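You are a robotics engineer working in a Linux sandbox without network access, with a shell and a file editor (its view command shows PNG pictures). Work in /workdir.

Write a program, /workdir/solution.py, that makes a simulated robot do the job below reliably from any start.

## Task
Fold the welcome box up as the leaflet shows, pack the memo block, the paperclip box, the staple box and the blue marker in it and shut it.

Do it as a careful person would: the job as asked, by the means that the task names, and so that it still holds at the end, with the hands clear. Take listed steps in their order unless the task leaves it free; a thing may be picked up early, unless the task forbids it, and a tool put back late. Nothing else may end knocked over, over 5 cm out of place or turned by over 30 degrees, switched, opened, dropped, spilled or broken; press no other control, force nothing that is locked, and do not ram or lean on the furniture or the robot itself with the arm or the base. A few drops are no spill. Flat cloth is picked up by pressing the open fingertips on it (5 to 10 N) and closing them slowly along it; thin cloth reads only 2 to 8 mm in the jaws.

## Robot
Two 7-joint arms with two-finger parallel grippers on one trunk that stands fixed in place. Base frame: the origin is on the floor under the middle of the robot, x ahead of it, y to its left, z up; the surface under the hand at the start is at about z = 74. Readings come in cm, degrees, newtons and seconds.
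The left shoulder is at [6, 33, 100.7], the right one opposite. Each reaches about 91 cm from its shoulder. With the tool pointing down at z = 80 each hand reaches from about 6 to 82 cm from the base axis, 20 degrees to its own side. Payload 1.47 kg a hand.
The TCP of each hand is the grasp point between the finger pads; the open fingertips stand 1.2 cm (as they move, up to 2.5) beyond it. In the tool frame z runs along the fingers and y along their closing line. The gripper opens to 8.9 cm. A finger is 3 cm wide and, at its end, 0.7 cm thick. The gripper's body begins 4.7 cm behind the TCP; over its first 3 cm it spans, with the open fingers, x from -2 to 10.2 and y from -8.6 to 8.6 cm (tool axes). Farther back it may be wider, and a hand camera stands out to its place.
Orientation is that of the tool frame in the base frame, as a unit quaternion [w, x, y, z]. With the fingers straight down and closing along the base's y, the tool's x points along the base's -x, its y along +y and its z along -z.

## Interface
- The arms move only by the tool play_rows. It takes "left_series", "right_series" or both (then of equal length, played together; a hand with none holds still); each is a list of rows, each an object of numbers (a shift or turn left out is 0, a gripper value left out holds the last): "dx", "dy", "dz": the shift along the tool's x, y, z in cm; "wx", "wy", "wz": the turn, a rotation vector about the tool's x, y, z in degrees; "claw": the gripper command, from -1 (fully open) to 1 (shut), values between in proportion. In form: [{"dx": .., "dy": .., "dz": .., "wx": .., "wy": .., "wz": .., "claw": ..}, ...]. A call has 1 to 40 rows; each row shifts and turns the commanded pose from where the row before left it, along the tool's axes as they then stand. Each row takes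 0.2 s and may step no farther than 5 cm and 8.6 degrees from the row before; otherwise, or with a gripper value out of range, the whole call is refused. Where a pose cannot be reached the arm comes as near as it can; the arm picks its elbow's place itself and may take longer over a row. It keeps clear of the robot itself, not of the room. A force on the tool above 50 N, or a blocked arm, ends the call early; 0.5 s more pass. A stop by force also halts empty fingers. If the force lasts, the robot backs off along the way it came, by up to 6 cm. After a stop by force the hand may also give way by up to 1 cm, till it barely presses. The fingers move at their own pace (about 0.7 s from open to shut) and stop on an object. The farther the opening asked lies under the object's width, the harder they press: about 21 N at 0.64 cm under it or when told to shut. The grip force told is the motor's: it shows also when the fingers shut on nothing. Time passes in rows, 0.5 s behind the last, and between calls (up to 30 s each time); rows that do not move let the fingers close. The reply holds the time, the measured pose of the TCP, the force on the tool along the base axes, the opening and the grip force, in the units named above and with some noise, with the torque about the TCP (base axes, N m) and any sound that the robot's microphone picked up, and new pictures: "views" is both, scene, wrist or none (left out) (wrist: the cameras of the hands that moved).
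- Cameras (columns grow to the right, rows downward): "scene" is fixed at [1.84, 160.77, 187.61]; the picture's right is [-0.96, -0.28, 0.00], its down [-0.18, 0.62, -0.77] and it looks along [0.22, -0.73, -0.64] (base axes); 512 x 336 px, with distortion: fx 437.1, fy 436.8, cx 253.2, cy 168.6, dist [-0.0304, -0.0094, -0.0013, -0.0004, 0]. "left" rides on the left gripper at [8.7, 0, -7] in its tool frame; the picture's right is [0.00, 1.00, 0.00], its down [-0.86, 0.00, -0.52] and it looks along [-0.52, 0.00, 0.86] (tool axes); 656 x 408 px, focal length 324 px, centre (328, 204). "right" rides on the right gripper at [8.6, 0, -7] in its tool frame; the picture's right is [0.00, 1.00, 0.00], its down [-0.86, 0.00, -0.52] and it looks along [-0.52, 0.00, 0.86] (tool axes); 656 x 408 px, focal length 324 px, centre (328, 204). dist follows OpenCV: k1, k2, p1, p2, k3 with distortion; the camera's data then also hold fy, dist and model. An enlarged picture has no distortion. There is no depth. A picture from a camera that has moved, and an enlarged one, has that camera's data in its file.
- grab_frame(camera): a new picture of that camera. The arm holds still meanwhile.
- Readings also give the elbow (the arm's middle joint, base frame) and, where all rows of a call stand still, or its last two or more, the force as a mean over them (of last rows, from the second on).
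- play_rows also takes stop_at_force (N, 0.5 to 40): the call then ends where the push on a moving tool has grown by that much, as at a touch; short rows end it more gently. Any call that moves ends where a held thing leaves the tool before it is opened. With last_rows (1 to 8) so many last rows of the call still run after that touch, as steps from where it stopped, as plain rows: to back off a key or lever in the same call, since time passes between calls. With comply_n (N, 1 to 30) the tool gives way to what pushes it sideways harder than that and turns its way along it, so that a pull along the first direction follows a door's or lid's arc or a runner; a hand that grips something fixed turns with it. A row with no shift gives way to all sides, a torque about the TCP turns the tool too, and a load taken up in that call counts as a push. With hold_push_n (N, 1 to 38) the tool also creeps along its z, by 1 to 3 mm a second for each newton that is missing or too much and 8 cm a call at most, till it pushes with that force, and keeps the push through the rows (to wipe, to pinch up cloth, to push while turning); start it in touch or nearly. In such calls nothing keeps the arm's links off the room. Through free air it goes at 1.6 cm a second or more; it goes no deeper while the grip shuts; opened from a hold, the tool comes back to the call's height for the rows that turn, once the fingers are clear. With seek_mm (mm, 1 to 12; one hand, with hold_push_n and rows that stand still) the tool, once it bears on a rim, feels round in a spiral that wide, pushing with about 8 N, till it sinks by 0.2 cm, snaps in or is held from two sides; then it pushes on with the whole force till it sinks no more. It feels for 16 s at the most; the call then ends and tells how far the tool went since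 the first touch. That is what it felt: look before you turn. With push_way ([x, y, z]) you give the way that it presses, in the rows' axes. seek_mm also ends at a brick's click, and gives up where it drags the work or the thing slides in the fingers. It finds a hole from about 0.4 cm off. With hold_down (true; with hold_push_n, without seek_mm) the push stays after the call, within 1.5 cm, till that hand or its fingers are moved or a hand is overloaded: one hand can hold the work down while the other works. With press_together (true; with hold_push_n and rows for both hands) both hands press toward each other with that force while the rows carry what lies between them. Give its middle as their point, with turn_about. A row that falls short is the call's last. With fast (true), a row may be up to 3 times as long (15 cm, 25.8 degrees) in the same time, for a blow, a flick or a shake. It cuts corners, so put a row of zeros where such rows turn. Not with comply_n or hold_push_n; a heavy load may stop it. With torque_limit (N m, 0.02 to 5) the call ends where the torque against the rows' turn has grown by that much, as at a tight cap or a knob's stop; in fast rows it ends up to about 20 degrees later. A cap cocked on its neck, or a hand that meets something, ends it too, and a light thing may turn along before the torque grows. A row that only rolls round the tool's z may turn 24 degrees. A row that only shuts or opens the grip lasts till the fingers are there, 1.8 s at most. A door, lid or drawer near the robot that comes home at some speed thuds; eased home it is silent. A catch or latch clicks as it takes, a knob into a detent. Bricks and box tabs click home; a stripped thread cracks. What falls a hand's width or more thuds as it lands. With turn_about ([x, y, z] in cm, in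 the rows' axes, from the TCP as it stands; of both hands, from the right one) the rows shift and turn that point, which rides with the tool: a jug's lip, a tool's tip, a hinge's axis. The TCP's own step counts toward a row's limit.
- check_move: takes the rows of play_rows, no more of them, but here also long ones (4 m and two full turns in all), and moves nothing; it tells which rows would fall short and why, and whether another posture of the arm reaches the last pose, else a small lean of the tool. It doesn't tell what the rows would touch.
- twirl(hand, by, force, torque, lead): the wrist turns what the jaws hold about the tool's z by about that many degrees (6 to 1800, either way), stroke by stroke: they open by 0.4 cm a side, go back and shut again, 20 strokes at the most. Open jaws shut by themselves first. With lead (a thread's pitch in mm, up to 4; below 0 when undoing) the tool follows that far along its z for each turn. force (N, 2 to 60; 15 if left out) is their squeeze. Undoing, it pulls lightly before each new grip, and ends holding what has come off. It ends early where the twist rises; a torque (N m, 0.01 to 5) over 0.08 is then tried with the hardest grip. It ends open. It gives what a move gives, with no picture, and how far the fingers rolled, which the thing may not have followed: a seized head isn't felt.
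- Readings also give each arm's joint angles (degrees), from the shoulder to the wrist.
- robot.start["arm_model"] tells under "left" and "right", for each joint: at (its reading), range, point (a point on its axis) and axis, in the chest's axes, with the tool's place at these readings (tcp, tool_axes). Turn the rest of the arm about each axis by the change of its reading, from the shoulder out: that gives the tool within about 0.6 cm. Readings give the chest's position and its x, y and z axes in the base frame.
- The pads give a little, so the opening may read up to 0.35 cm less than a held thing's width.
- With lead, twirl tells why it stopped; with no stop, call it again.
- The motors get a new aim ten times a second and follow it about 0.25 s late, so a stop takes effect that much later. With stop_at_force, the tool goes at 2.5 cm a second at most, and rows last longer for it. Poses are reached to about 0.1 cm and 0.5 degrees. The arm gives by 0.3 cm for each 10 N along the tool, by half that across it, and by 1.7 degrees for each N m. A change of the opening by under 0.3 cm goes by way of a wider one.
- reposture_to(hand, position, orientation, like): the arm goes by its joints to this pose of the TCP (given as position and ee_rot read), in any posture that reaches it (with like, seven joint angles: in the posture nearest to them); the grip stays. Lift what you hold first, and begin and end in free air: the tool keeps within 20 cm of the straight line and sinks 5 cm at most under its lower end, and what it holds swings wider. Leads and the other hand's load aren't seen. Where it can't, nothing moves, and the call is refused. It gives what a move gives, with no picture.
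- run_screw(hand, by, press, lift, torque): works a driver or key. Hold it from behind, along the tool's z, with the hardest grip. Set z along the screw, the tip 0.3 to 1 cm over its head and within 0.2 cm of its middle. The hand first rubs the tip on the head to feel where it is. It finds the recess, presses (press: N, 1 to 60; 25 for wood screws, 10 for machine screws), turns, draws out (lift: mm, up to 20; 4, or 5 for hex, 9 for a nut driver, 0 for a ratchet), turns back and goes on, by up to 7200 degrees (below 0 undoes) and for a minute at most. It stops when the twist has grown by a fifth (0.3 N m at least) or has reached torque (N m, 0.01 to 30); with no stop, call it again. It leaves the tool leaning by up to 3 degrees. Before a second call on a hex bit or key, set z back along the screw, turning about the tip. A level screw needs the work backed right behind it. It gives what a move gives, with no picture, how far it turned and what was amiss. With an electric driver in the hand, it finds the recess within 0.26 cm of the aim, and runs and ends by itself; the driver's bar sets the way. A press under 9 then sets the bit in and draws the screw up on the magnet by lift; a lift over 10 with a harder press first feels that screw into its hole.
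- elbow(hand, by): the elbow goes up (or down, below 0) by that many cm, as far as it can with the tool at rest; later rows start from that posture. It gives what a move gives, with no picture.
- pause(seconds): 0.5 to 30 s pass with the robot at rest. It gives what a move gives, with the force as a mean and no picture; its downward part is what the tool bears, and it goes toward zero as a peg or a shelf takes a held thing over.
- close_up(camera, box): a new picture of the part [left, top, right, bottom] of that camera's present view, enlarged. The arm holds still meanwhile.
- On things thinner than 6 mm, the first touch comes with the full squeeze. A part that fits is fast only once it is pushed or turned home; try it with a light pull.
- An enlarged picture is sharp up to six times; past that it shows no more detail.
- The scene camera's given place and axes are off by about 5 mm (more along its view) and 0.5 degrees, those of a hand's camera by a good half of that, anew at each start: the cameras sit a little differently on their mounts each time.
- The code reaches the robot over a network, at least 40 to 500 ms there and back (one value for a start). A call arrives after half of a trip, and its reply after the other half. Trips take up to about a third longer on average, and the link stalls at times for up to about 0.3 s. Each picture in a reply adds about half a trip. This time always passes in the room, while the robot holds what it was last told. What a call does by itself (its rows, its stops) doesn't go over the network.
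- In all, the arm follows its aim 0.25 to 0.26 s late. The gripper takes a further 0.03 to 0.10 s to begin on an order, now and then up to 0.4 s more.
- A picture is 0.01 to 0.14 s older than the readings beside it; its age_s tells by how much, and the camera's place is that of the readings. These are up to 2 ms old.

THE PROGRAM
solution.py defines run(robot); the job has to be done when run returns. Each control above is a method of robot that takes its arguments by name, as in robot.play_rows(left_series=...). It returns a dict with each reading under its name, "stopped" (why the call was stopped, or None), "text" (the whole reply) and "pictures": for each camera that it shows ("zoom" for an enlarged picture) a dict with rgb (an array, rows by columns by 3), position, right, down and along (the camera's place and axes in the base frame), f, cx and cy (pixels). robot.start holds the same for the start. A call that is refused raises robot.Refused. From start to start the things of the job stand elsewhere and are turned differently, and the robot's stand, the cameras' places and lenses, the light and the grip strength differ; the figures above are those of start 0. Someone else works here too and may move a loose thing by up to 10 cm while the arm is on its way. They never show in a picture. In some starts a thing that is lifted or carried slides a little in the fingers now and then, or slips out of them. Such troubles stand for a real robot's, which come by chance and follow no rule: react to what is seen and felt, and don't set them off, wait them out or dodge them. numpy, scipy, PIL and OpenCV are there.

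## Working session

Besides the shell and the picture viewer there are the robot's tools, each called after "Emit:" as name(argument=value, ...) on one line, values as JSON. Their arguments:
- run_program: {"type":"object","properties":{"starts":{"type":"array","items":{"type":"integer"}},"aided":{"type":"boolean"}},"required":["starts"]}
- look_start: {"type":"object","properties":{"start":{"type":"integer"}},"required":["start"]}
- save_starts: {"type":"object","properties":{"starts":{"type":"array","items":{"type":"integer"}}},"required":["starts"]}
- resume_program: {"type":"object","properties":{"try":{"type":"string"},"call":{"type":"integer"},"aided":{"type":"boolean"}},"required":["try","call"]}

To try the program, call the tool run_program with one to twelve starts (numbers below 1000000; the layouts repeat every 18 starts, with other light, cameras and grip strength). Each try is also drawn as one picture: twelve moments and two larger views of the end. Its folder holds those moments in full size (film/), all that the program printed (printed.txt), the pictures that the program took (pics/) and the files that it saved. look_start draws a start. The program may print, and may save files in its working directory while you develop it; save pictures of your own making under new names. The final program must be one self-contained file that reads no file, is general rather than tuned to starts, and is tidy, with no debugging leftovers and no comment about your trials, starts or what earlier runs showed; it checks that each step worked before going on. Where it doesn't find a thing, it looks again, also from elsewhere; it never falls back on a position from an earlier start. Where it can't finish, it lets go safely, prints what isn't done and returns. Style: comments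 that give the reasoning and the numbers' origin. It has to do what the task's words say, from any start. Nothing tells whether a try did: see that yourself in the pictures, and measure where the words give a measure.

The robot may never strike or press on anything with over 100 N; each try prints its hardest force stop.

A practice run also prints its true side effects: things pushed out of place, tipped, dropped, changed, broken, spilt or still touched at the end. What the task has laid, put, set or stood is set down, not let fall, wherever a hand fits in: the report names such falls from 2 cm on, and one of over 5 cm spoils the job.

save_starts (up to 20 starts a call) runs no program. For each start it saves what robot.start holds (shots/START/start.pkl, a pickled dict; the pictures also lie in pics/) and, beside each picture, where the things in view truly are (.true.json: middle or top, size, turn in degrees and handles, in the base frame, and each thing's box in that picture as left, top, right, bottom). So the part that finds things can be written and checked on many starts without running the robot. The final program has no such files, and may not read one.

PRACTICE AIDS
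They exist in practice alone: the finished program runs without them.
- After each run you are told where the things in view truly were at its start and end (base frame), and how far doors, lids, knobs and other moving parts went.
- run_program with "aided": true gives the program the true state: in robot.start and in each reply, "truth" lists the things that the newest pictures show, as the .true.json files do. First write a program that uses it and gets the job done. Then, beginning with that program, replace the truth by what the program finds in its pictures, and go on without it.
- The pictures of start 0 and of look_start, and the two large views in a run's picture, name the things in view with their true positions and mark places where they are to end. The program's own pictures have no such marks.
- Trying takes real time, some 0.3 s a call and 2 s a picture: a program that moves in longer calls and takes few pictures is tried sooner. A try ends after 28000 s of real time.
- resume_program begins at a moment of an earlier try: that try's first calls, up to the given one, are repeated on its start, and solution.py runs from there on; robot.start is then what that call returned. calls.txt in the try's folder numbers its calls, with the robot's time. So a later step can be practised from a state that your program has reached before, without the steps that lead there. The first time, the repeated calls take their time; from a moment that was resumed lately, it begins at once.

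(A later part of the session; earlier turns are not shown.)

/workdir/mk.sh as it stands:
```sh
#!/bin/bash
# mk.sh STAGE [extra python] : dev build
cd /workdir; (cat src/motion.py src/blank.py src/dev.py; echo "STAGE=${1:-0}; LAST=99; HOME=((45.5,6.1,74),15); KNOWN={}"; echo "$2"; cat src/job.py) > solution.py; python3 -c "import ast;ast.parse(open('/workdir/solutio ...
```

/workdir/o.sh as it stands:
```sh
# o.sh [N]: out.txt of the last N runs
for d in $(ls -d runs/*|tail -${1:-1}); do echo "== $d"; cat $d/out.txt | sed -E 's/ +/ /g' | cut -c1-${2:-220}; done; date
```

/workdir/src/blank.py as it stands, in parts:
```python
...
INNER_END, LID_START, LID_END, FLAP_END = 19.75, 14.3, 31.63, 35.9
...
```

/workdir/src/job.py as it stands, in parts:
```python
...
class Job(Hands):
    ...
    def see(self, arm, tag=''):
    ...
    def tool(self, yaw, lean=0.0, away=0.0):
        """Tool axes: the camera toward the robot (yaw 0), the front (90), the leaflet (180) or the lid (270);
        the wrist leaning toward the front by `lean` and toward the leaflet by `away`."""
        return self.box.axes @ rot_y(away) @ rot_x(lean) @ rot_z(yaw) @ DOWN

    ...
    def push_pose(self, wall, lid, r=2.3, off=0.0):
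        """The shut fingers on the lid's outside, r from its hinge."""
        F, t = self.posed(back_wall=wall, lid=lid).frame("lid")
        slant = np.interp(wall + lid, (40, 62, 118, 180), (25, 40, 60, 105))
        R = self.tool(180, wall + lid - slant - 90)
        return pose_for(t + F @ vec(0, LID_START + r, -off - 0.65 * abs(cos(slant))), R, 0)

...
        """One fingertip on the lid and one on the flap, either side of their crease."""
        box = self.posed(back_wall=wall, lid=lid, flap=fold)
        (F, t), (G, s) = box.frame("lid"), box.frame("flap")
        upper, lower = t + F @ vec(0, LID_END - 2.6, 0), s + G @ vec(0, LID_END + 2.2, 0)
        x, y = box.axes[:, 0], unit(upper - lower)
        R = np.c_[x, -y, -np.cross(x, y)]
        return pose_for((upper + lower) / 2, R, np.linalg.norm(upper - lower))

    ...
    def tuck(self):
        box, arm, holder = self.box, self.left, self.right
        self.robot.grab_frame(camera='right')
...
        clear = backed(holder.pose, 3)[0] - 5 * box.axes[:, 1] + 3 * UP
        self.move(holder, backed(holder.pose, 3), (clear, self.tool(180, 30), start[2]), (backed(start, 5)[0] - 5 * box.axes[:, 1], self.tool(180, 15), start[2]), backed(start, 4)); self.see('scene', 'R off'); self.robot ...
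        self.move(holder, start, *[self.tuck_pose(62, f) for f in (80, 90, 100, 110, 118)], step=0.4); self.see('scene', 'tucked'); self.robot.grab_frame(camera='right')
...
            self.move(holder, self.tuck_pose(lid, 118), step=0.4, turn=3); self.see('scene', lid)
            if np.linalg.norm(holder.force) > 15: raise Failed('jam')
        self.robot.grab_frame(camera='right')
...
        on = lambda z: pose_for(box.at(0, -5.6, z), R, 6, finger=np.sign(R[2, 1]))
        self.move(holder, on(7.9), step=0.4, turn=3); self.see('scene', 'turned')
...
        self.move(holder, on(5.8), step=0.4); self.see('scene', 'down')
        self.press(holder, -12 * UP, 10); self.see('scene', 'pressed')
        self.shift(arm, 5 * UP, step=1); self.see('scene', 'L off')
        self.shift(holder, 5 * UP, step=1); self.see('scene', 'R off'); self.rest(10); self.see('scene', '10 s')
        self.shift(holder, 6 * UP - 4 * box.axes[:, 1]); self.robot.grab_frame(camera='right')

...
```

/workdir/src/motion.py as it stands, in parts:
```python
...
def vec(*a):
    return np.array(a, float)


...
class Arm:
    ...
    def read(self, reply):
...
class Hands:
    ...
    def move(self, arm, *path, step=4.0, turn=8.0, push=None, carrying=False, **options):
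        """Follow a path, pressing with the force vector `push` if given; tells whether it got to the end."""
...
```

```bash
cd /workdir; sh o.sh | sed -E 's/(IW|NS|FS|FW|WT|NBE|FBE|NFE|FFE)=(8[89]|9[01]) //g'
```

```text
== runs/047_start6
1 start BW=33 lid=-1 box[44.4, 11.3, 74.1],-6.0,0 l [-2.02 21.98 34.87] F[ 1. -0. -0.] r [-0.11 5.11 12.65] F[ 0. -0. -0.]
 check 5 right hand would fall short: row 4, 5 (row 4: joint 2, 7 at its end (1 is at the shoulder); short by 20.1 cm and 1.0 degrees; another posture of the arm reaches the last 
11 clamped flap=75 box[44.4, 11.3, 74.1],-6.0,0 l [-2.05 21.97 34.89] F[ 0. -0. -0.] r [ -0.08 -10.47 6.81] F[-1. -2. 18.]
 check 8 left hand would fall short: row 2, 3, 4, 5, 6, 7, 8 (row 2: joint 7 at its end (1 is at the shoulder); short by 0.1 cm and 34.0 degrees; another posture of the arm reache
17 near flap=75 lid=-1 fwing=99 nwing=98 box[44.4, 11.3, 74.1],-6.0,0 l [ 0.15 30.56 9.31] F[-0. -0. -0.] r [ -0.06 -10.5 6.77] F[-1. -2. 19.]
19 (47, 17, 15.5) flap=75 lid=2 nwing=98 fwing=99 box[44.4, 11.3, 74.1],-6.0,0 l [-0.17 22.31 18.43] F[-0. -1. 0.] r [ -0.07 -10.55 6.72] F[-1. -2. 19.]
21 (52, 12, 2.3) lid=2 BW=56 fwing=99 nwing=98 box[44.4, 11.3, 74.1],-6.0,0 l [ 0.14 16.13 6.91] F[ 0. -0. 0.] r [ -0.06 -10.57 6.7 ] F[-0. -3. 19.]
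23 (88, 28, 2.3) lid=12 BW=90 fwing=99 nwing=98 box[44.4, 11.3, 74.2],-6.0,0 l [ 0.04 10.36 9.7 ] F[0. 5. 0.] r [ -0.06 -10.58 6.69] F[-1. -2. 17.]
25 (89, 42, 2.3) lid=30 BW=91 NBE=94 FBE=94 fwing=99 box[44.4, 11.3, 74.2],-6.0,0 l [0.05 9.29 9.62] F[1. 6. 1.] r [ -0.06 -10.59 6.68] F[-2. -3. 19.]
27 (89, 52, 2.3) lid=40 BW=91 NBE=95 FBE=95 fwing=99 box[44.4, 11.3, 74.1],-6.0,0 l [0.04 8.84 9.32] F[2. 5. 2.] r [ -0.05 -10.51 6.68] F[-1. -1. 19.]
29 (89, 60, 2.3) BW=91 lid=53 flap=75 NBE=95 FBE=95 box[44.4, 11.3, 74.1],-6.0,0 l [0.01 8.33 8.95] F[1. 3. 3.] r [ -0.05 -10.52 6.68] F[-1. -3. 20.]
32 R off flap=74 BW=91 lid=54 NBE=95 FBE=95 nwing=98 box[44.4, 11.2, 74.1],-6.0,0 l [-0.02 8.31 8.93] F[1. 0. 4.] r [-0.25 -5.14 18.83] F[ 0. -0. 0.]
35 tucked flap=104 BW=90 lid=60 nwing=98 fwing=99 box[44.4, 11.2, 74.1],-6.0,0 l [-0.09 8.35 8.77] F[-0. 2. 1.] r [ 0.06 -5.43 14.91] F[ 1. -2. 1.]
39 68 flap=99 BW=88 lid=68 fwing=99 nwing=98 box[44.4, 11.2, 74.1],-6.0,0 l [0.01 8.14 8.78] F[ 0. -1. 0.] r [-0.03 -6.4 13.24] F[-0. -1. 1.]
42 74 flap=99 BW=87 lid=74 fwing=99 nwing=98 box[44.4, 11.3, 74.1],-6.0,0 l [-0.04 7.89 8.49] F[-1. 2. 0.] r [-0.07 -7.07 11.7 ] F[ 1. -1. 2.]
45 79 flap=88 BW=86 lid=79 fwing=99 nwing=98 box[44.4, 11.4, 74.1],-6.0,0 l [0.04 7.82 8.41] F[-1. 1. -1.] r [ 0.15 -7.72 10.33] F[-0. -1. 3.]
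48 82 flap=88 BW=86 lid=79 fwing=99 nwing=98 box[44.4, 11.4, 74.1],-6.0,0 l [0.02 7.74 8.36] F[-0. -2. 3.] r [ 0.17 -7.76 10.12] F[-3. -0. 17.]
FAILED jam
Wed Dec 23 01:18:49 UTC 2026
```

```bash
cd /workdir; python3 - <<'E'
s=open('src/job.py').read()
s=s.replace("def tuck_pose(self, lid, fold, wall=88):","def tuck_pose(self, lid, fold, wall=87):").replace("G @ vec(0, LID_END + 2.0, 0)","G @ vec(0, LID_END + 2.2, 0)")
s=s.replace("start = self.tuck_pose(61, 72)","start = self.tuck_pose(57, 70)")
s=s.replace("for f in (80, 90, 100, 106)]","for f in (80, 90, 100, 110, 118)]")
s=s.replace('''        for lid in (68, 74, 79, 82):
            self.move(arm, self.push_pose(89, lid - 2), step=0.4, turn=3)
            self.move(holder, self.tuck_pose(lid, np.interp(lid, (76, 82), (106, 96))), step=0.4, turn=3)''','''        for lid in (68, 74, 79, 82.5):
            self.move(arm, self.push_pose(89, lid + 3), step=0.4, turn=3)
            self.move(holder, self.tuck_pose(lid, 118), step=0.4, turn=3)''')
s=s.replace("        R = self.tool(180, 15)\n","        R = self.tool(180, 12)\n").replace("on(7.4)","on(7.9)").replace("        self.move(arm, self.push_pose(89, 88), step=0.4, turn=3)\n","        self.move(arm, self.push_pose(90, 92), step=0.4, turn=3); self.see('scene', 'L down')\n")
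open('src/job.py','w').write(s)
E
./mk.sh 8 "KNOWN={}"
```

```text
(no output)
```

Emit:
resume_program(try="047_start6", call=377, aided=true)

```text
start 6: the program ran to its end; ended at 775 s after 37 calls; force stops 0; side effects: none; picture: runs/048_start6/film.png
truly, at the start (base frame, cm): welcome box middle [45.5, 6.1, 74.1], turned 15.0 degrees; memo block middle [51.8, -34.4, 75.3], turned -83.0 degrees; welcome box inside top [45.5, 6.2, 74.3], turned 15.0 degrees; paperclip box middle [54.1, -24.9, 75.4], turned -167.0 degrees; staple box middle [46.7, -26.6, 75.3], turned -174.0 degrees; blue marker middle [53.6, -43.0, 75.3], turned 102.0 degrees; blue marker cap middle [48.9, -43.9, 75.3], turned 102.0 degrees; welcome box front wall middle [48.6, -5.3, 74.1], turned to -0.0 degrees (shut 90.0, open 0.0); welcome box wall top middle [49.3, -8.0, 74.1], turned to -0.0 degrees (shut 90.0, open 0.0); welcome box inner wall middle [50.0, -10.8, 74.1], turned to -0.0 degrees (shut 90.0, open 0.0); welcome box left front ear middle [36.8, -8.4, 74.1], turned to -0.0 degrees (shut 90.0, open 0.0); welcome box left side middle [33.7, 2.9, 74.1], turned to 0.0 degrees (shut 90.0, open 0.0); welcome box right front ear middle [60.4, -2.1, 74.1], turned to -0.0 degrees (shut 90.0, open 0.0); stationery tray middle [51.7, -33.9, 74.7], turned -171.0 degrees; blue plug middle [58.3, -52.8, 74.6], turned 0.0 degrees; welcome box right side middle [57.3, 9.2, 74.1], turned to 0.0 degrees (shut 90.0, open 0.0)
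truly, at the end (base frame, cm): welcome box middle [44.5, 11.1, 74.1], turned -6.0 degrees; memo block middle [44.5, 9.5, 75.2], turned -6.0 degrees; welcome box inside top [44.6, 11.2, 74.3], turned -6.0 degrees; paperclip box middle [39.1, 9.8, 75.3], turned 174.0 degrees; blue marker middle [45.1, 16.1, 75.2], turned 84.0 degrees; welcome box back wall middle [45.5, 20.3, 76.7], turned to 87.7 degrees (shut 90.0, open 0.0); welcome box lid middle [44.6, 11.8, 78.9], turned to 94.4 degrees (shut 90.0, open 0.0); welcome box wall top middle [43.6, 2.3, 79.3], turned to 89.7 degrees (shut 90.0, open 0.0); welcome box left back ear middle [38.7, 20.6, 76.7], turned to 90.0 degrees (shut 90.0, open 0.0); welcome box right back ear middle [52.2, 19.1, 76.7], turned to 89.9 degrees (shut 90.0, open 0.0); blue marker cap middle [40.3, 16.7, 75.2], turned 84.0 degrees; welcome box front wall middle [43.5, 1.9, 76.7], turned to 89.4 degrees (shut 90.0, open 0.0); welcome box inner wall middle [43.6, 2.6, 76.7], turned to 89.5 degrees (shut 90.0, open 0.0); welcome box lid flap middle [43.7, 3.1, 76.5], turned to 85.4 degrees (shut 90.0, open 0.0); welcome box left lid wing middle [35.7, 12.5, 76.9], turned to 97.6 degrees (shut 90.0, open 0.0); welcome box right lid wing middle [53.4, 10.5, 76.9], turned to 99.0 degrees (shut 90.0, open 0.0)
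truly, parts that move: welcome box front wall turns from 90 (shut) to 0 (open) degrees: -0 at the start, -0 to 90.5 on the way, 89.4 at the end; welcome box wall top turns from 90 (shut) to 0 (open) degrees: -0 at the start, -0 to 90 on the way, 89.7 at the end; welcome box inner wall turns from 90 (shut) to 0 (open) degrees: -0 at the start, -0 to 89.5 on the way, 89.5 at the end; welcome box left front ear turns from 90 (shut) to 0 (open) degrees: -0 at the start, -0 to 90 on the way, 90 at the end; welcome box left side turns from 90 (shut) to 0 (open) degrees: 0 at the start, 0 to 89.8 on the way, 89.8 at the end; welcome box right front ear turns from 90 (shut) to 0 (open) degrees: -0 at the start, -0 to -0 on the way, -0 at the end; welcome box right side turns from 90 (shut) to 0 (open) degrees: 0 at the start, 0 to 90 on the way, 90 at the end; welcome box left back ear turns from 90 (shut) to 0 (open) degrees: 90.4 at the start, 90 to 94.7 on the way, 90 at the end
```

```bash
cd /workdir; sh o.sh | sed -E 's/(IW|NS|FS|FW|WT|NBE|FBE|NFE|FFE)=(8[89]|9[01]) //g'
```

```text
== runs/048_start6
1 start BW=91 lid=53 flap=75 NBE=95 FBE=95 box[44.4, 11.3, 74.1],-6.0,0 l [0.03 8.34 8.97] F[1. 4. 3.] r [ -0.03 -10.52 6.68] F[-1. -2. 20.]
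4 R off BW=91 lid=54 flap=74 NBE=95 FBE=95 fwing=99 nwing=98 box[44.4, 11.2, 74.1],-6.0,0 l [-0.01 8.31 8.91] F[0. 2. 4.] r [-0.29 -3.92 19.98] F[1. 0. 1.]
7 tucked flap=115 BW=89 lid=59 nwing=98 fwing=99 box[44.4, 11.2, 74.1],-6.0,0 l [-0.11 8.37 8.84] F[-0. 2. 1.] r [ 0.07 -5.38 14.96] F[ 0. -2. 2.]
11 68 flap=122 BW=90 lid=64 fwing=99 box[44.4, 11.1, 74.1],-6.0,0 l [0.07 8.16 8.64] F[-2. 2. 2.] r [ 0.01 -6.03 13.29] F[ 0. -2. 1.]
14 74 flap=118 BW=90 lid=69 fwing=99 box[44.4, 11.1, 74.1],-6.0,0 l [0.07 7.9 8.45] F[1. 2. 3.] r [-0.08 -6.97 11.67] F[ 0. -0. -0.]
17 79 flap=117 BW=90 lid=75 nwing=98 box[44.4, 11.1, 74.1],-6.0,0 l [-0.1 7.68 8.3 ] F[2. 1. 2.] r [ 0. -7.49 10.16] F[ 1. -1. -0.]
20 82.5 flap=115 BW=89 lid=79 nwing=98 box[44.5, 11.1, 74.1],-6.0,0 l [-0.19 7.7 8.2 ] F[-1. 0. 3.] r [-0.1 -7.74 9.19] F[-1. -1. 0.]
23 turned flap=95 BW=90 lid=80 nwing=98 box[44.5, 11.1, 74.1],-6.0,0 l [-0.13 7.73 8.16] F[-1. -0. 2.] r [-0.01 -9.04 9.35] F[-0. 0. -0.]
25 L down flap=96 BW=90 lid=80 nwing=98 box[44.5, 11.1, 74.1],-6.0,0 l [0. 7.42 8.12] F[-0. 1. 5.] r [-0.02 -9.04 9.36] F[-1. 0. -0.]
27 down flap=91 BW=89 lid=89 nwing=98 box[44.5, 11.1, 74.1],-6.0,0 l [-0.03 7.43 7.97] F[ 0. -0. 0.] r [-0.08 -9. 7.23] F[-1. 0. -0.]
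29 pressed flap=85 BW=88 lid=94 nwing=98 box[44.5, 11.1, 74.1],-6.0,0 l [-0.03 7.43 8.01] F[-0. -0. 0.] r [-0.03 -8.68 6.01] F[-3. 1. 9.]
31 L off flap=85 lid=94 BW=88 nwing=98 box[44.5, 11.1, 74.1],-6.0,0 l [-0.01 7.45 12.85] F[ 1. -0. 1.] r [-0.02 -8.68 6.01] F[-4. 1. 12.]
33 R off flap=85 BW=88 lid=94 fwing=99 box[44.5, 11.1, 74.1],-6.0,0 l [ 0.01 7.44 12.81] F[-0. 0. -1.] r [-0.03 -8.8 10.38] F[ 1. -0. 1.]
35 10 s flap=85 BW=88 lid=94 fwing=99 box[44.5, 11.1, 74.1],-6.0,0 l [ 0.01 7.44 12.81] F[-0. 0. 0.] r [ 0. -8.82 10.36] F[0. 0. 0.]
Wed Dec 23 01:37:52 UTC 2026
```

```bash
cd /workdir && ls && wc -l src/* && cat mk.sh && cat src/motion.py
```

```text
an1.py
an2.py
items.py
lay.py
lg.py
lib0.py
mk.sh
o.sh
old
pics
plan.py
runs
sh2.py
shots
show.py
solution.py
src
start0
v
   75 src/blank.py
   40 src/dev.py
   46 src/e1.py
   85 src/e2.py
   90 src/e3.py
  500 src/job.py
  510 src/job_old1.py
  254 src/motion.py
  264 src/motion_old1.py
 1864 total
#!/bin/bash
# mk.sh STAGE [extra python] : dev build
cd /workdir; (cat src/motion.py src/blank.py src/dev.py; echo "STAGE=${1:-0}; LAST=99; HOME=((45.5,6.1,74),15); KNOWN={}"; echo "$2"; cat src/job.py) > solution.py; python3 -c "import ast;ast.parse(open('/workdir/solution.py').read())"
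import re

import cv2
import numpy as np
from scipy.optimize import least_squares
from scipy.spatial.transform import Rotation

# ---------------------------------------------------------------- geometry helpers

DOWN = np.diag([-1.0, 1.0, -1.0])   # fingers down, camera on the side of -x
UP = np.array([0.0, 0.0, 1.0])


class Failed(Exception):
    """A step didn't work and can't be put right."""


def vec(*a):
    return np.array(a, float)


def unit(a):
    return np.asarray(a, float) / np.linalg.norm(a)


def rot(axis, degrees):
    return Rotation.from_rotvec(unit(axis) * np.radians(degrees)).as_matrix()


def rot_x(degrees):
    return rot((1, 0, 0), degrees)


def rot_y(degrees):
    return rot((0, 1, 0), degrees)


def rot_z(degrees):
    return rot((0, 0, 1), degrees)


def turn_between(R0, R1):
    """Rotation vector (degrees, in R0's axes) that takes R0 to R1."""
    return np.degrees(Rotation.from_matrix(R0.T @ R1).as_rotvec())


def turned(R, rotvec):
    return R @ Rotation.from_rotvec(np.radians(rotvec)).as_matrix()


def from_quat(q):
    return Rotation.from_quat([q[1], q[2], q[3], q[0]]).as_matrix()


def to_quat(R):
    x, y, z, w = Rotation.from_matrix(R).as_quat()
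    return [float(w), float(x), float(y), float(z)]


def sin(degrees):
    return np.sin(np.radians(degrees))


def cos(degrees):
    return np.cos(np.radians(degrees))


def wrap(degrees):
    return (degrees + 180.0) % 360.0 - 180.0


# ---------------------------------------------------------------- the arms

OPEN = 8.9
WRIST = 24.7    # from the TCP back to the wrist's middle, by the arm model


def tip_reach(width):
    """How far the fingertips stand beyond the TCP at this opening.

    Each finger rides on a 5.5 cm crank; touching the table gives 1.24 cm open and 2.46 cm shut.
    """
    return np.sqrt(5.5 ** 2 - (width / 2 - 0.9) ** 2) - 2.965


def claw_for(width):
    return float(np.clip(1.0 - 2.0 * width / OPEN, -1.0, 1.0))


def pose_for(point, R, opening, x=0.0, finger=0):
    """The pose that brings a fingertip to a point.

    x picks the place across the finger (its corners are at +-1.5), finger the pad (-1 or 1; 0 is
    midway between them).
    """
    return point - R @ vec(x, finger * opening / 2, tip_reach(opening)), R, opening


def backed(pose, distance, opening=None):
    """The pose drawn back along the fingers."""
    p, R, width = pose
    return p - distance * R[:, 2], R, width if opening is None else opening


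def raised(pose, height):
    return (pose[0] + height * UP, *pose[1:])


def hull(pose):
    """Outermost points of the hand: fingertips, knuckles, body, camera and wrist."""
    p, R, opening = pose
    tip, half = tip_reach(opening), opening / 2
    points = [(sx * x, sy * y, z) for sx in (-1, 1) for sy in (-1, 1)
              for x, y, z in ((1.5, half + 0.7, tip), (2.0, half + 4.2, -4.7), (3.7, 4.0, -8.0), (4.0, 4.0, -WRIST))]
    return p + np.array(points + [(10.2, -2.0, -6.0), (10.2, 2.0, -6.0)]) @ R.T


class Arm:
    """One arm's readings, and the pose that it was last told (rows are relative to that)."""

    def __init__(self, name, start):
        self.name, self.side = name, 1 if name == "left" else -1
        self.shoulder = start["chest position"] + start["arm_model"][name]["point"][0] @ np.array(start["chest axes"])
        self.read(start)
        self.opening = min(self.width, OPEN)

    def read(self, reply):
        n = self.name
        self.pos, self.ori = np.array(reply[n + "_position"]), from_quat(reply[n + "_ee_rot"])
        self.force = np.array(reply.get(n + "_mean force", reply[n + "_force"]))
        self.torque = np.array(reply[n + "_ft_torque"])
        self.width, self.joints = reply[n + "_width"], reply[n + "_joint angles"]
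        # Rows count from the commanded pose, which force control and stops shift unseen. It is
        # the measured pose less the arm's give: 0.03 cm/N along the tool, half of that across it.
        self.p, self.R = self.pos - self.ori @ (vec(0.015, 0.015, 0.03) * (self.ori.T @ self.force)), self.ori

    @property
    def pose(self):
        return self.p, self.R, self.opening

    def stretch(self, pose):
        """From the shoulder to the wrist."""
        return np.linalg.norm(pose[0] - WRIST * pose[1][:, 2] - self.shoulder)


class Hands:
    """Moves both arms along paths: lists of (TCP, tool axes, opening) in the base frame."""

    def __init__(self, robot):
        self.robot = robot
        self.left, self.right = Arm("left", robot.start), Arm("right", robot.start)
        self.heard = ""

    def take(self, reply):
        self.heard += reply["text"]
        self.left.read(reply)
        self.right.read(reply)
        return reply

    @staticmethod
    def steps(arm, path, step, turn):
        """Cut a path into poses one row apart."""
        poses, (p0, R0, w0) = [], arm.pose
        for p1, R1, w1 in path:
            rotvec = turn_between(R0, R1)
            n = int(max(1, np.ceil(max(np.linalg.norm(p1 - p0) / step, np.linalg.norm(rotvec) / turn) - 1e-6)))
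            for s in np.arange(1, n + 1) / n:
                poses.append((p0 + (p1 - p0) * s, turned(R0, rotvec * s), w0 + (w1 - w0) * s))
            p0, R0, w0 = p1, R1, w1
        return poses

    @staticmethod
    def rows(arm, poses):
        rows, (p0, R0, w0) = [], arm.pose
        for p, R, w in poses:
            shift = np.r_[R0.T @ (p - p0), turn_between(R0, R)]
            rows.append(dict(zip(("dx", "dy", "dz", "wx", "wy", "wz"), map(float, shift))))
            if abs(w - w0) > 1e-6:
                rows[-1]["claw"] = claw_for(w)
            p0, R0, w0 = p, R, w
        return rows

    def move(self, arm, *path, step=4.0, turn=8.0, push=None, carrying=False, **options):
        """Follow a path, pressing with the force vector `push` if given; tells whether it got to the end."""
        poses = self.steps(arm, path, step, turn)
        while poses:
            if push is not None:
                options.update(hold_push_n=float(np.linalg.norm(push)), push_way=[float(a) for a in arm.R.T @ unit(push)])
            reply = self.take(self.robot.play_rows(**{arm.name + "_series": self.rows(arm, poses[:40])}, **options))
            why = reply["stopped"] or ""
            row = re.search(r"row (\d+)", why)
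            done = min(int(row.group(1)) if row else 40, len(poses))
            arm.opening = poses[done - 1][2]
            # Card that touches both fingers counts as held, so letting off it ends a call too.
            if "held thing left" in why and not carrying:
                poses = self.steps(arm, poses[done:] or poses[-1:], step, turn)
            elif why and ("stop_at_force" in options or "held thing left" in why):
                return False
            elif why or push is None and "short by" in reply["text"] and np.linalg.norm(arm.p - poses[done - 1][0]) > 1:
                raise Failed(f"the {arm.name} arm was stopped")
            else:
                poses = poses[done:]
        return True

    def shift(self, arm, by, **options):
        return self.move(arm, (arm.p + by, arm.R, arm.opening), **options)

    def grip(self, arm, opening):
        return self.move(arm, *[(arm.p, arm.R, opening)] * 2)

    def press(self, arm, force, rows, **options):
        self.move(arm, *[arm.pose] * rows, push=force, **options)

    def rest(self, seconds=0.5):
        self.take(self.robot.pause(seconds=seconds))

    def reachable(self, arm, path):
        rows = self.rows(arm, path)
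        text = self.robot.check_move(**{arm.name + "_series": rows})["text"]
        if "fall short" in text: P('   check', len(rows), text[:170])
        return "fall short" not in text

    def travel(self, arm, via, hover, then=()):
        """Go to `hover` by the free point `via`, where the hand turns.

        The wrist's roll has about 500 degrees of range, so the turn goes the way round that leaves
        the poses in `then` within reach. If neither does, the elbow is put right first.
        """
        if abs(arm.joints[2]) > 65:
            P('   contorted', arm.joints); self.straighten(arm, via, hover[1])
        for fresh in (False, True):
            rotvec = turn_between(arm.R, hover[1])
            for extra in (0, -360 * np.sign(rotvec[2])):
                route = [(via, turned(arm.R, rotvec * s) @ rot_z(extra * s), hover[2]) for s in np.linspace(0, 1, 9 if extra else 3)]
                route[0] = via, arm.R, arm.opening
                if self.reachable(arm, [*route, hover, *then]):
                    return self.move(arm, *route, hover)
            if not fresh:
                self.straighten(arm, via, hover[1])
        raise Failed(f"the {arm.name} arm can't reach its work")

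    def straighten(self, arm, via, R):
        """Take up an elbow-up posture at a free point, upright and with the camera turned as in R."""
        self.shift(arm, max(0, via[2] - arm.p[2]) * UP)
        upright = rot(np.cross(R[:, 2], -UP) + 1e-9, np.degrees(np.arccos(np.clip(-R[2, 2], -1, 1)))) @ R
        bearing = np.degrees(np.arctan2(*(via - arm.shoulder)[1::-1]))
        roll = wrap(np.degrees(np.arctan2(upright[1, 0], upright[0, 0])) - bearing)
        like = [-arm.side * bearing, 0, 0, 115, 0, 65, arm.side * roll]
        try:
            self.take(self.robot.reposture_to(hand=arm.name, position=[float(a) for a in via], orientation=to_quat(upright),
                                              like=[float(a) for a in like]))
        except self.robot.Refused as e:
            P('   refused', str(e)[:150])
            self.take(self.robot.elbow(hand=arm.name, by=15))
```

```bash
cd /workdir && cat src/blank.py src/dev.py
```

```text
# ---------------------------------------------------------------- the blank
# Measured on the flat blank, in cm. The origin is on the table under the middle of the base, u
# points away from the robot and v to its left, where the lid is. Creases lie at half the thickness.

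CARD = 0.3
HALF_U, HALF_V = 9.65, 9.15     # the base, from crease to crease
WALL = 5.05                     # a wall, from its crease to its edge
EAR_V = 8.85                    # the ears' creases
INNER_END, LID_START, LID_END, FLAP_END = 19.75, 14.3, 31.63, 35.9
WING_U = 9.2


def mirrored(half):
    """An outline from its half at u > 0."""
    return half + [(-u, v) for u, v in half[::-1]]


def make_panels():
    """name: (parent, a point of the crease, the way from the crease to the edge, outline)."""
    panels = {
        "base": (None, (0, 0), (0, 0), mirrored([(9.65, -9.15), (9.65, 9.15)])),
        "front wall": ("base", (0, -9.15), (0, -1), mirrored([(9.65, -14.2), (9.65, -9.15)])),
        "wall top": ("front wall", (0, -14.2), (0, -1), mirrored([(9.2, -14.9), (9.2, -14.2)])),
        "inner wall": ("wall top", (0, -14.9), (0, -1), mirrored([(9.0, -19.75), (9.2, -14.9)])),
        "back wall": ("base", (0, 9.15), (0, 1), mirrored([(9.65, 9.15), (9.65, 14.3)])),
        "lid": ("back wall", (0, 14.3), (0, 1), mirrored([(9.2, 14.3), (9.2, 31.63)])),
        "flap": ("lid", (0, 31.63), (0, 1), mirrored([(8.7, 31.63), (7.5, 35.9)])),
    }
    for side, s in (("near", -1), ("far", 1)):
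        def placed(outline, t=1):
            return [(s * u, t * v) for u, v in outline][::s * t]
        panels[side + " side"] = ("base", (s * 9.65, 0), (s, 0),
                                  placed([(9.65, -8.85), (14.7, -8.85), (14.7, 8.85), (9.65, 8.85)]))
        panels[side + " wing"] = ("lid", (s * 9.2, 23), (s, 0),
                                  placed([(9.2, 15.0), (11.7, 16.6), (13.4, 19.7), (13.4, 29.4), (9.2, 30.9)]))
        for end, t in (("front", -1), ("back", 1)):
            panels[f"{side} {end} ear"] = (side + " side", (s * 12.2, t * 8.85), (0, t),
                                           placed([(10.0, 8.85), (14.5, 8.85), (14.5, 13.2), (13.0, 14.7), (10.0, 14.7)], t))
    return panels


PANELS = make_panels()


class Box:
    """Where the box lies and how far each crease is folded (degrees)."""

    def __init__(self, centre, yaw):
        self.centre, self.yaw = np.array(centre, float), yaw
        self.angle = {name: 0.0 for name in PANELS}

    @property
    def axes(self):
        return rot_z(self.yaw)

    def at(self, u, v, z=0.0):
        return self.centre + self.axes @ vec(u, v, z)

    def local(self, p):
        return (p - self.centre) @ self.axes

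    def frame(self, name):
        """Turn and shift that take a point of the flat panel to the base frame."""
        parent, (u, v), out, _ = PANELS[name]
        if parent is None:
            return self.axes, self.centre
        R, t = self.frame(parent)
        hinge, fold = vec(u, v, CARD / 2), rot(np.cross(vec(*out, 0), UP), self.angle[name])
        return R @ fold, t + R @ (hinge - fold @ hinge)

    def corners(self, name, z=CARD / 2):
        R, t = self.frame(name)
        return t + np.array([(u, v, z) for u, v in PANELS[name][3]]) @ R.T

# ---- dev only
import pickle
TN={'left side':'near side','right side':'far side','lid flap':'flap','left lid wing':'near wing','right lid wing':'far wing','left front ear':'near front ear','left back ear':'near back ear','right front ear':'far front ear','right back ear':'far back ear'}
class Spy:
    def __init__(s,robot):
        s._r=robot; s.start=robot.start; s.Refused=robot.Refused; s.log=[]; s.n=0; s.tag=''; s.truth={}; s.fresh={}
        s._see(robot.start)
        if 'arm_model' not in s.start:
            P('no arm model', list(s.start)); s.start=dict(pickle.load(open('/workdir/shots/0/start.pkl','rb')),**s.start)
    def _see(s,r):
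        if r.get('pictures'):
            s.fresh={}
            for t in r.get('truth') or []:
                n=t['name'].replace('welcome box ',''); n=TN.get(n,n); s.truth[n]=t; s.fresh[n]=t
    def __getattr__(s,name):
        f=getattr(s._r,name)
        def g(**kw):
            r=f(**kw); s.n+=1; s._see(r)
            s.log.append(dict(n=s.n,name=name,tag=s.tag,kw=kw,r=r))
            if r.get('stopped') and 'stop_at_force' not in kw: P('   !',s.n,r['stopped'][:150])
            for w in ("click","thud","short") if name!="check_move" else ():
                if w in r['text']: P('   *',s.n,r['text'][max(0,r['text'].index(w)-60):][:160].replace('\n',' '))
            return r
        return g
    def save(s): pickle.dump(s.log,open('log.pkl','wb'))
def angles(spy):
    sh=lambda n:n.split()[0][0]+'wing' if 'wing' in n else ''.join(w[0] for w in n.split()).upper() if ' ' in n else n
    T=spy.fresh
    return ' '.join(f"{sh(n)}={t['now']:.0f}" for n,t in T.items() if 'now' in t and abs(t['now'])>0.5)+''.join(f" box{t['centre']},{t['yaw']},{t['tilt']}" for n,t in T.items() if n=='welcome box')
def true_box(spy,box=None):
    t=spy.truth['welcome box']
    b=box or Box((0,0,74),0)
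    b.centre=vec(*t['centre'][:2],74); b.yaw=t['yaw']
    for n,t in spy.truth.items():
        if n in PANELS and 'now' in t: b.angle[n]=t['now']
    return b
_out=open('out.txt','w')
def P(*a): print(*a,file=_out,flush=True)
np.set_printoptions(suppress=True,precision=2,linewidth=200)
```

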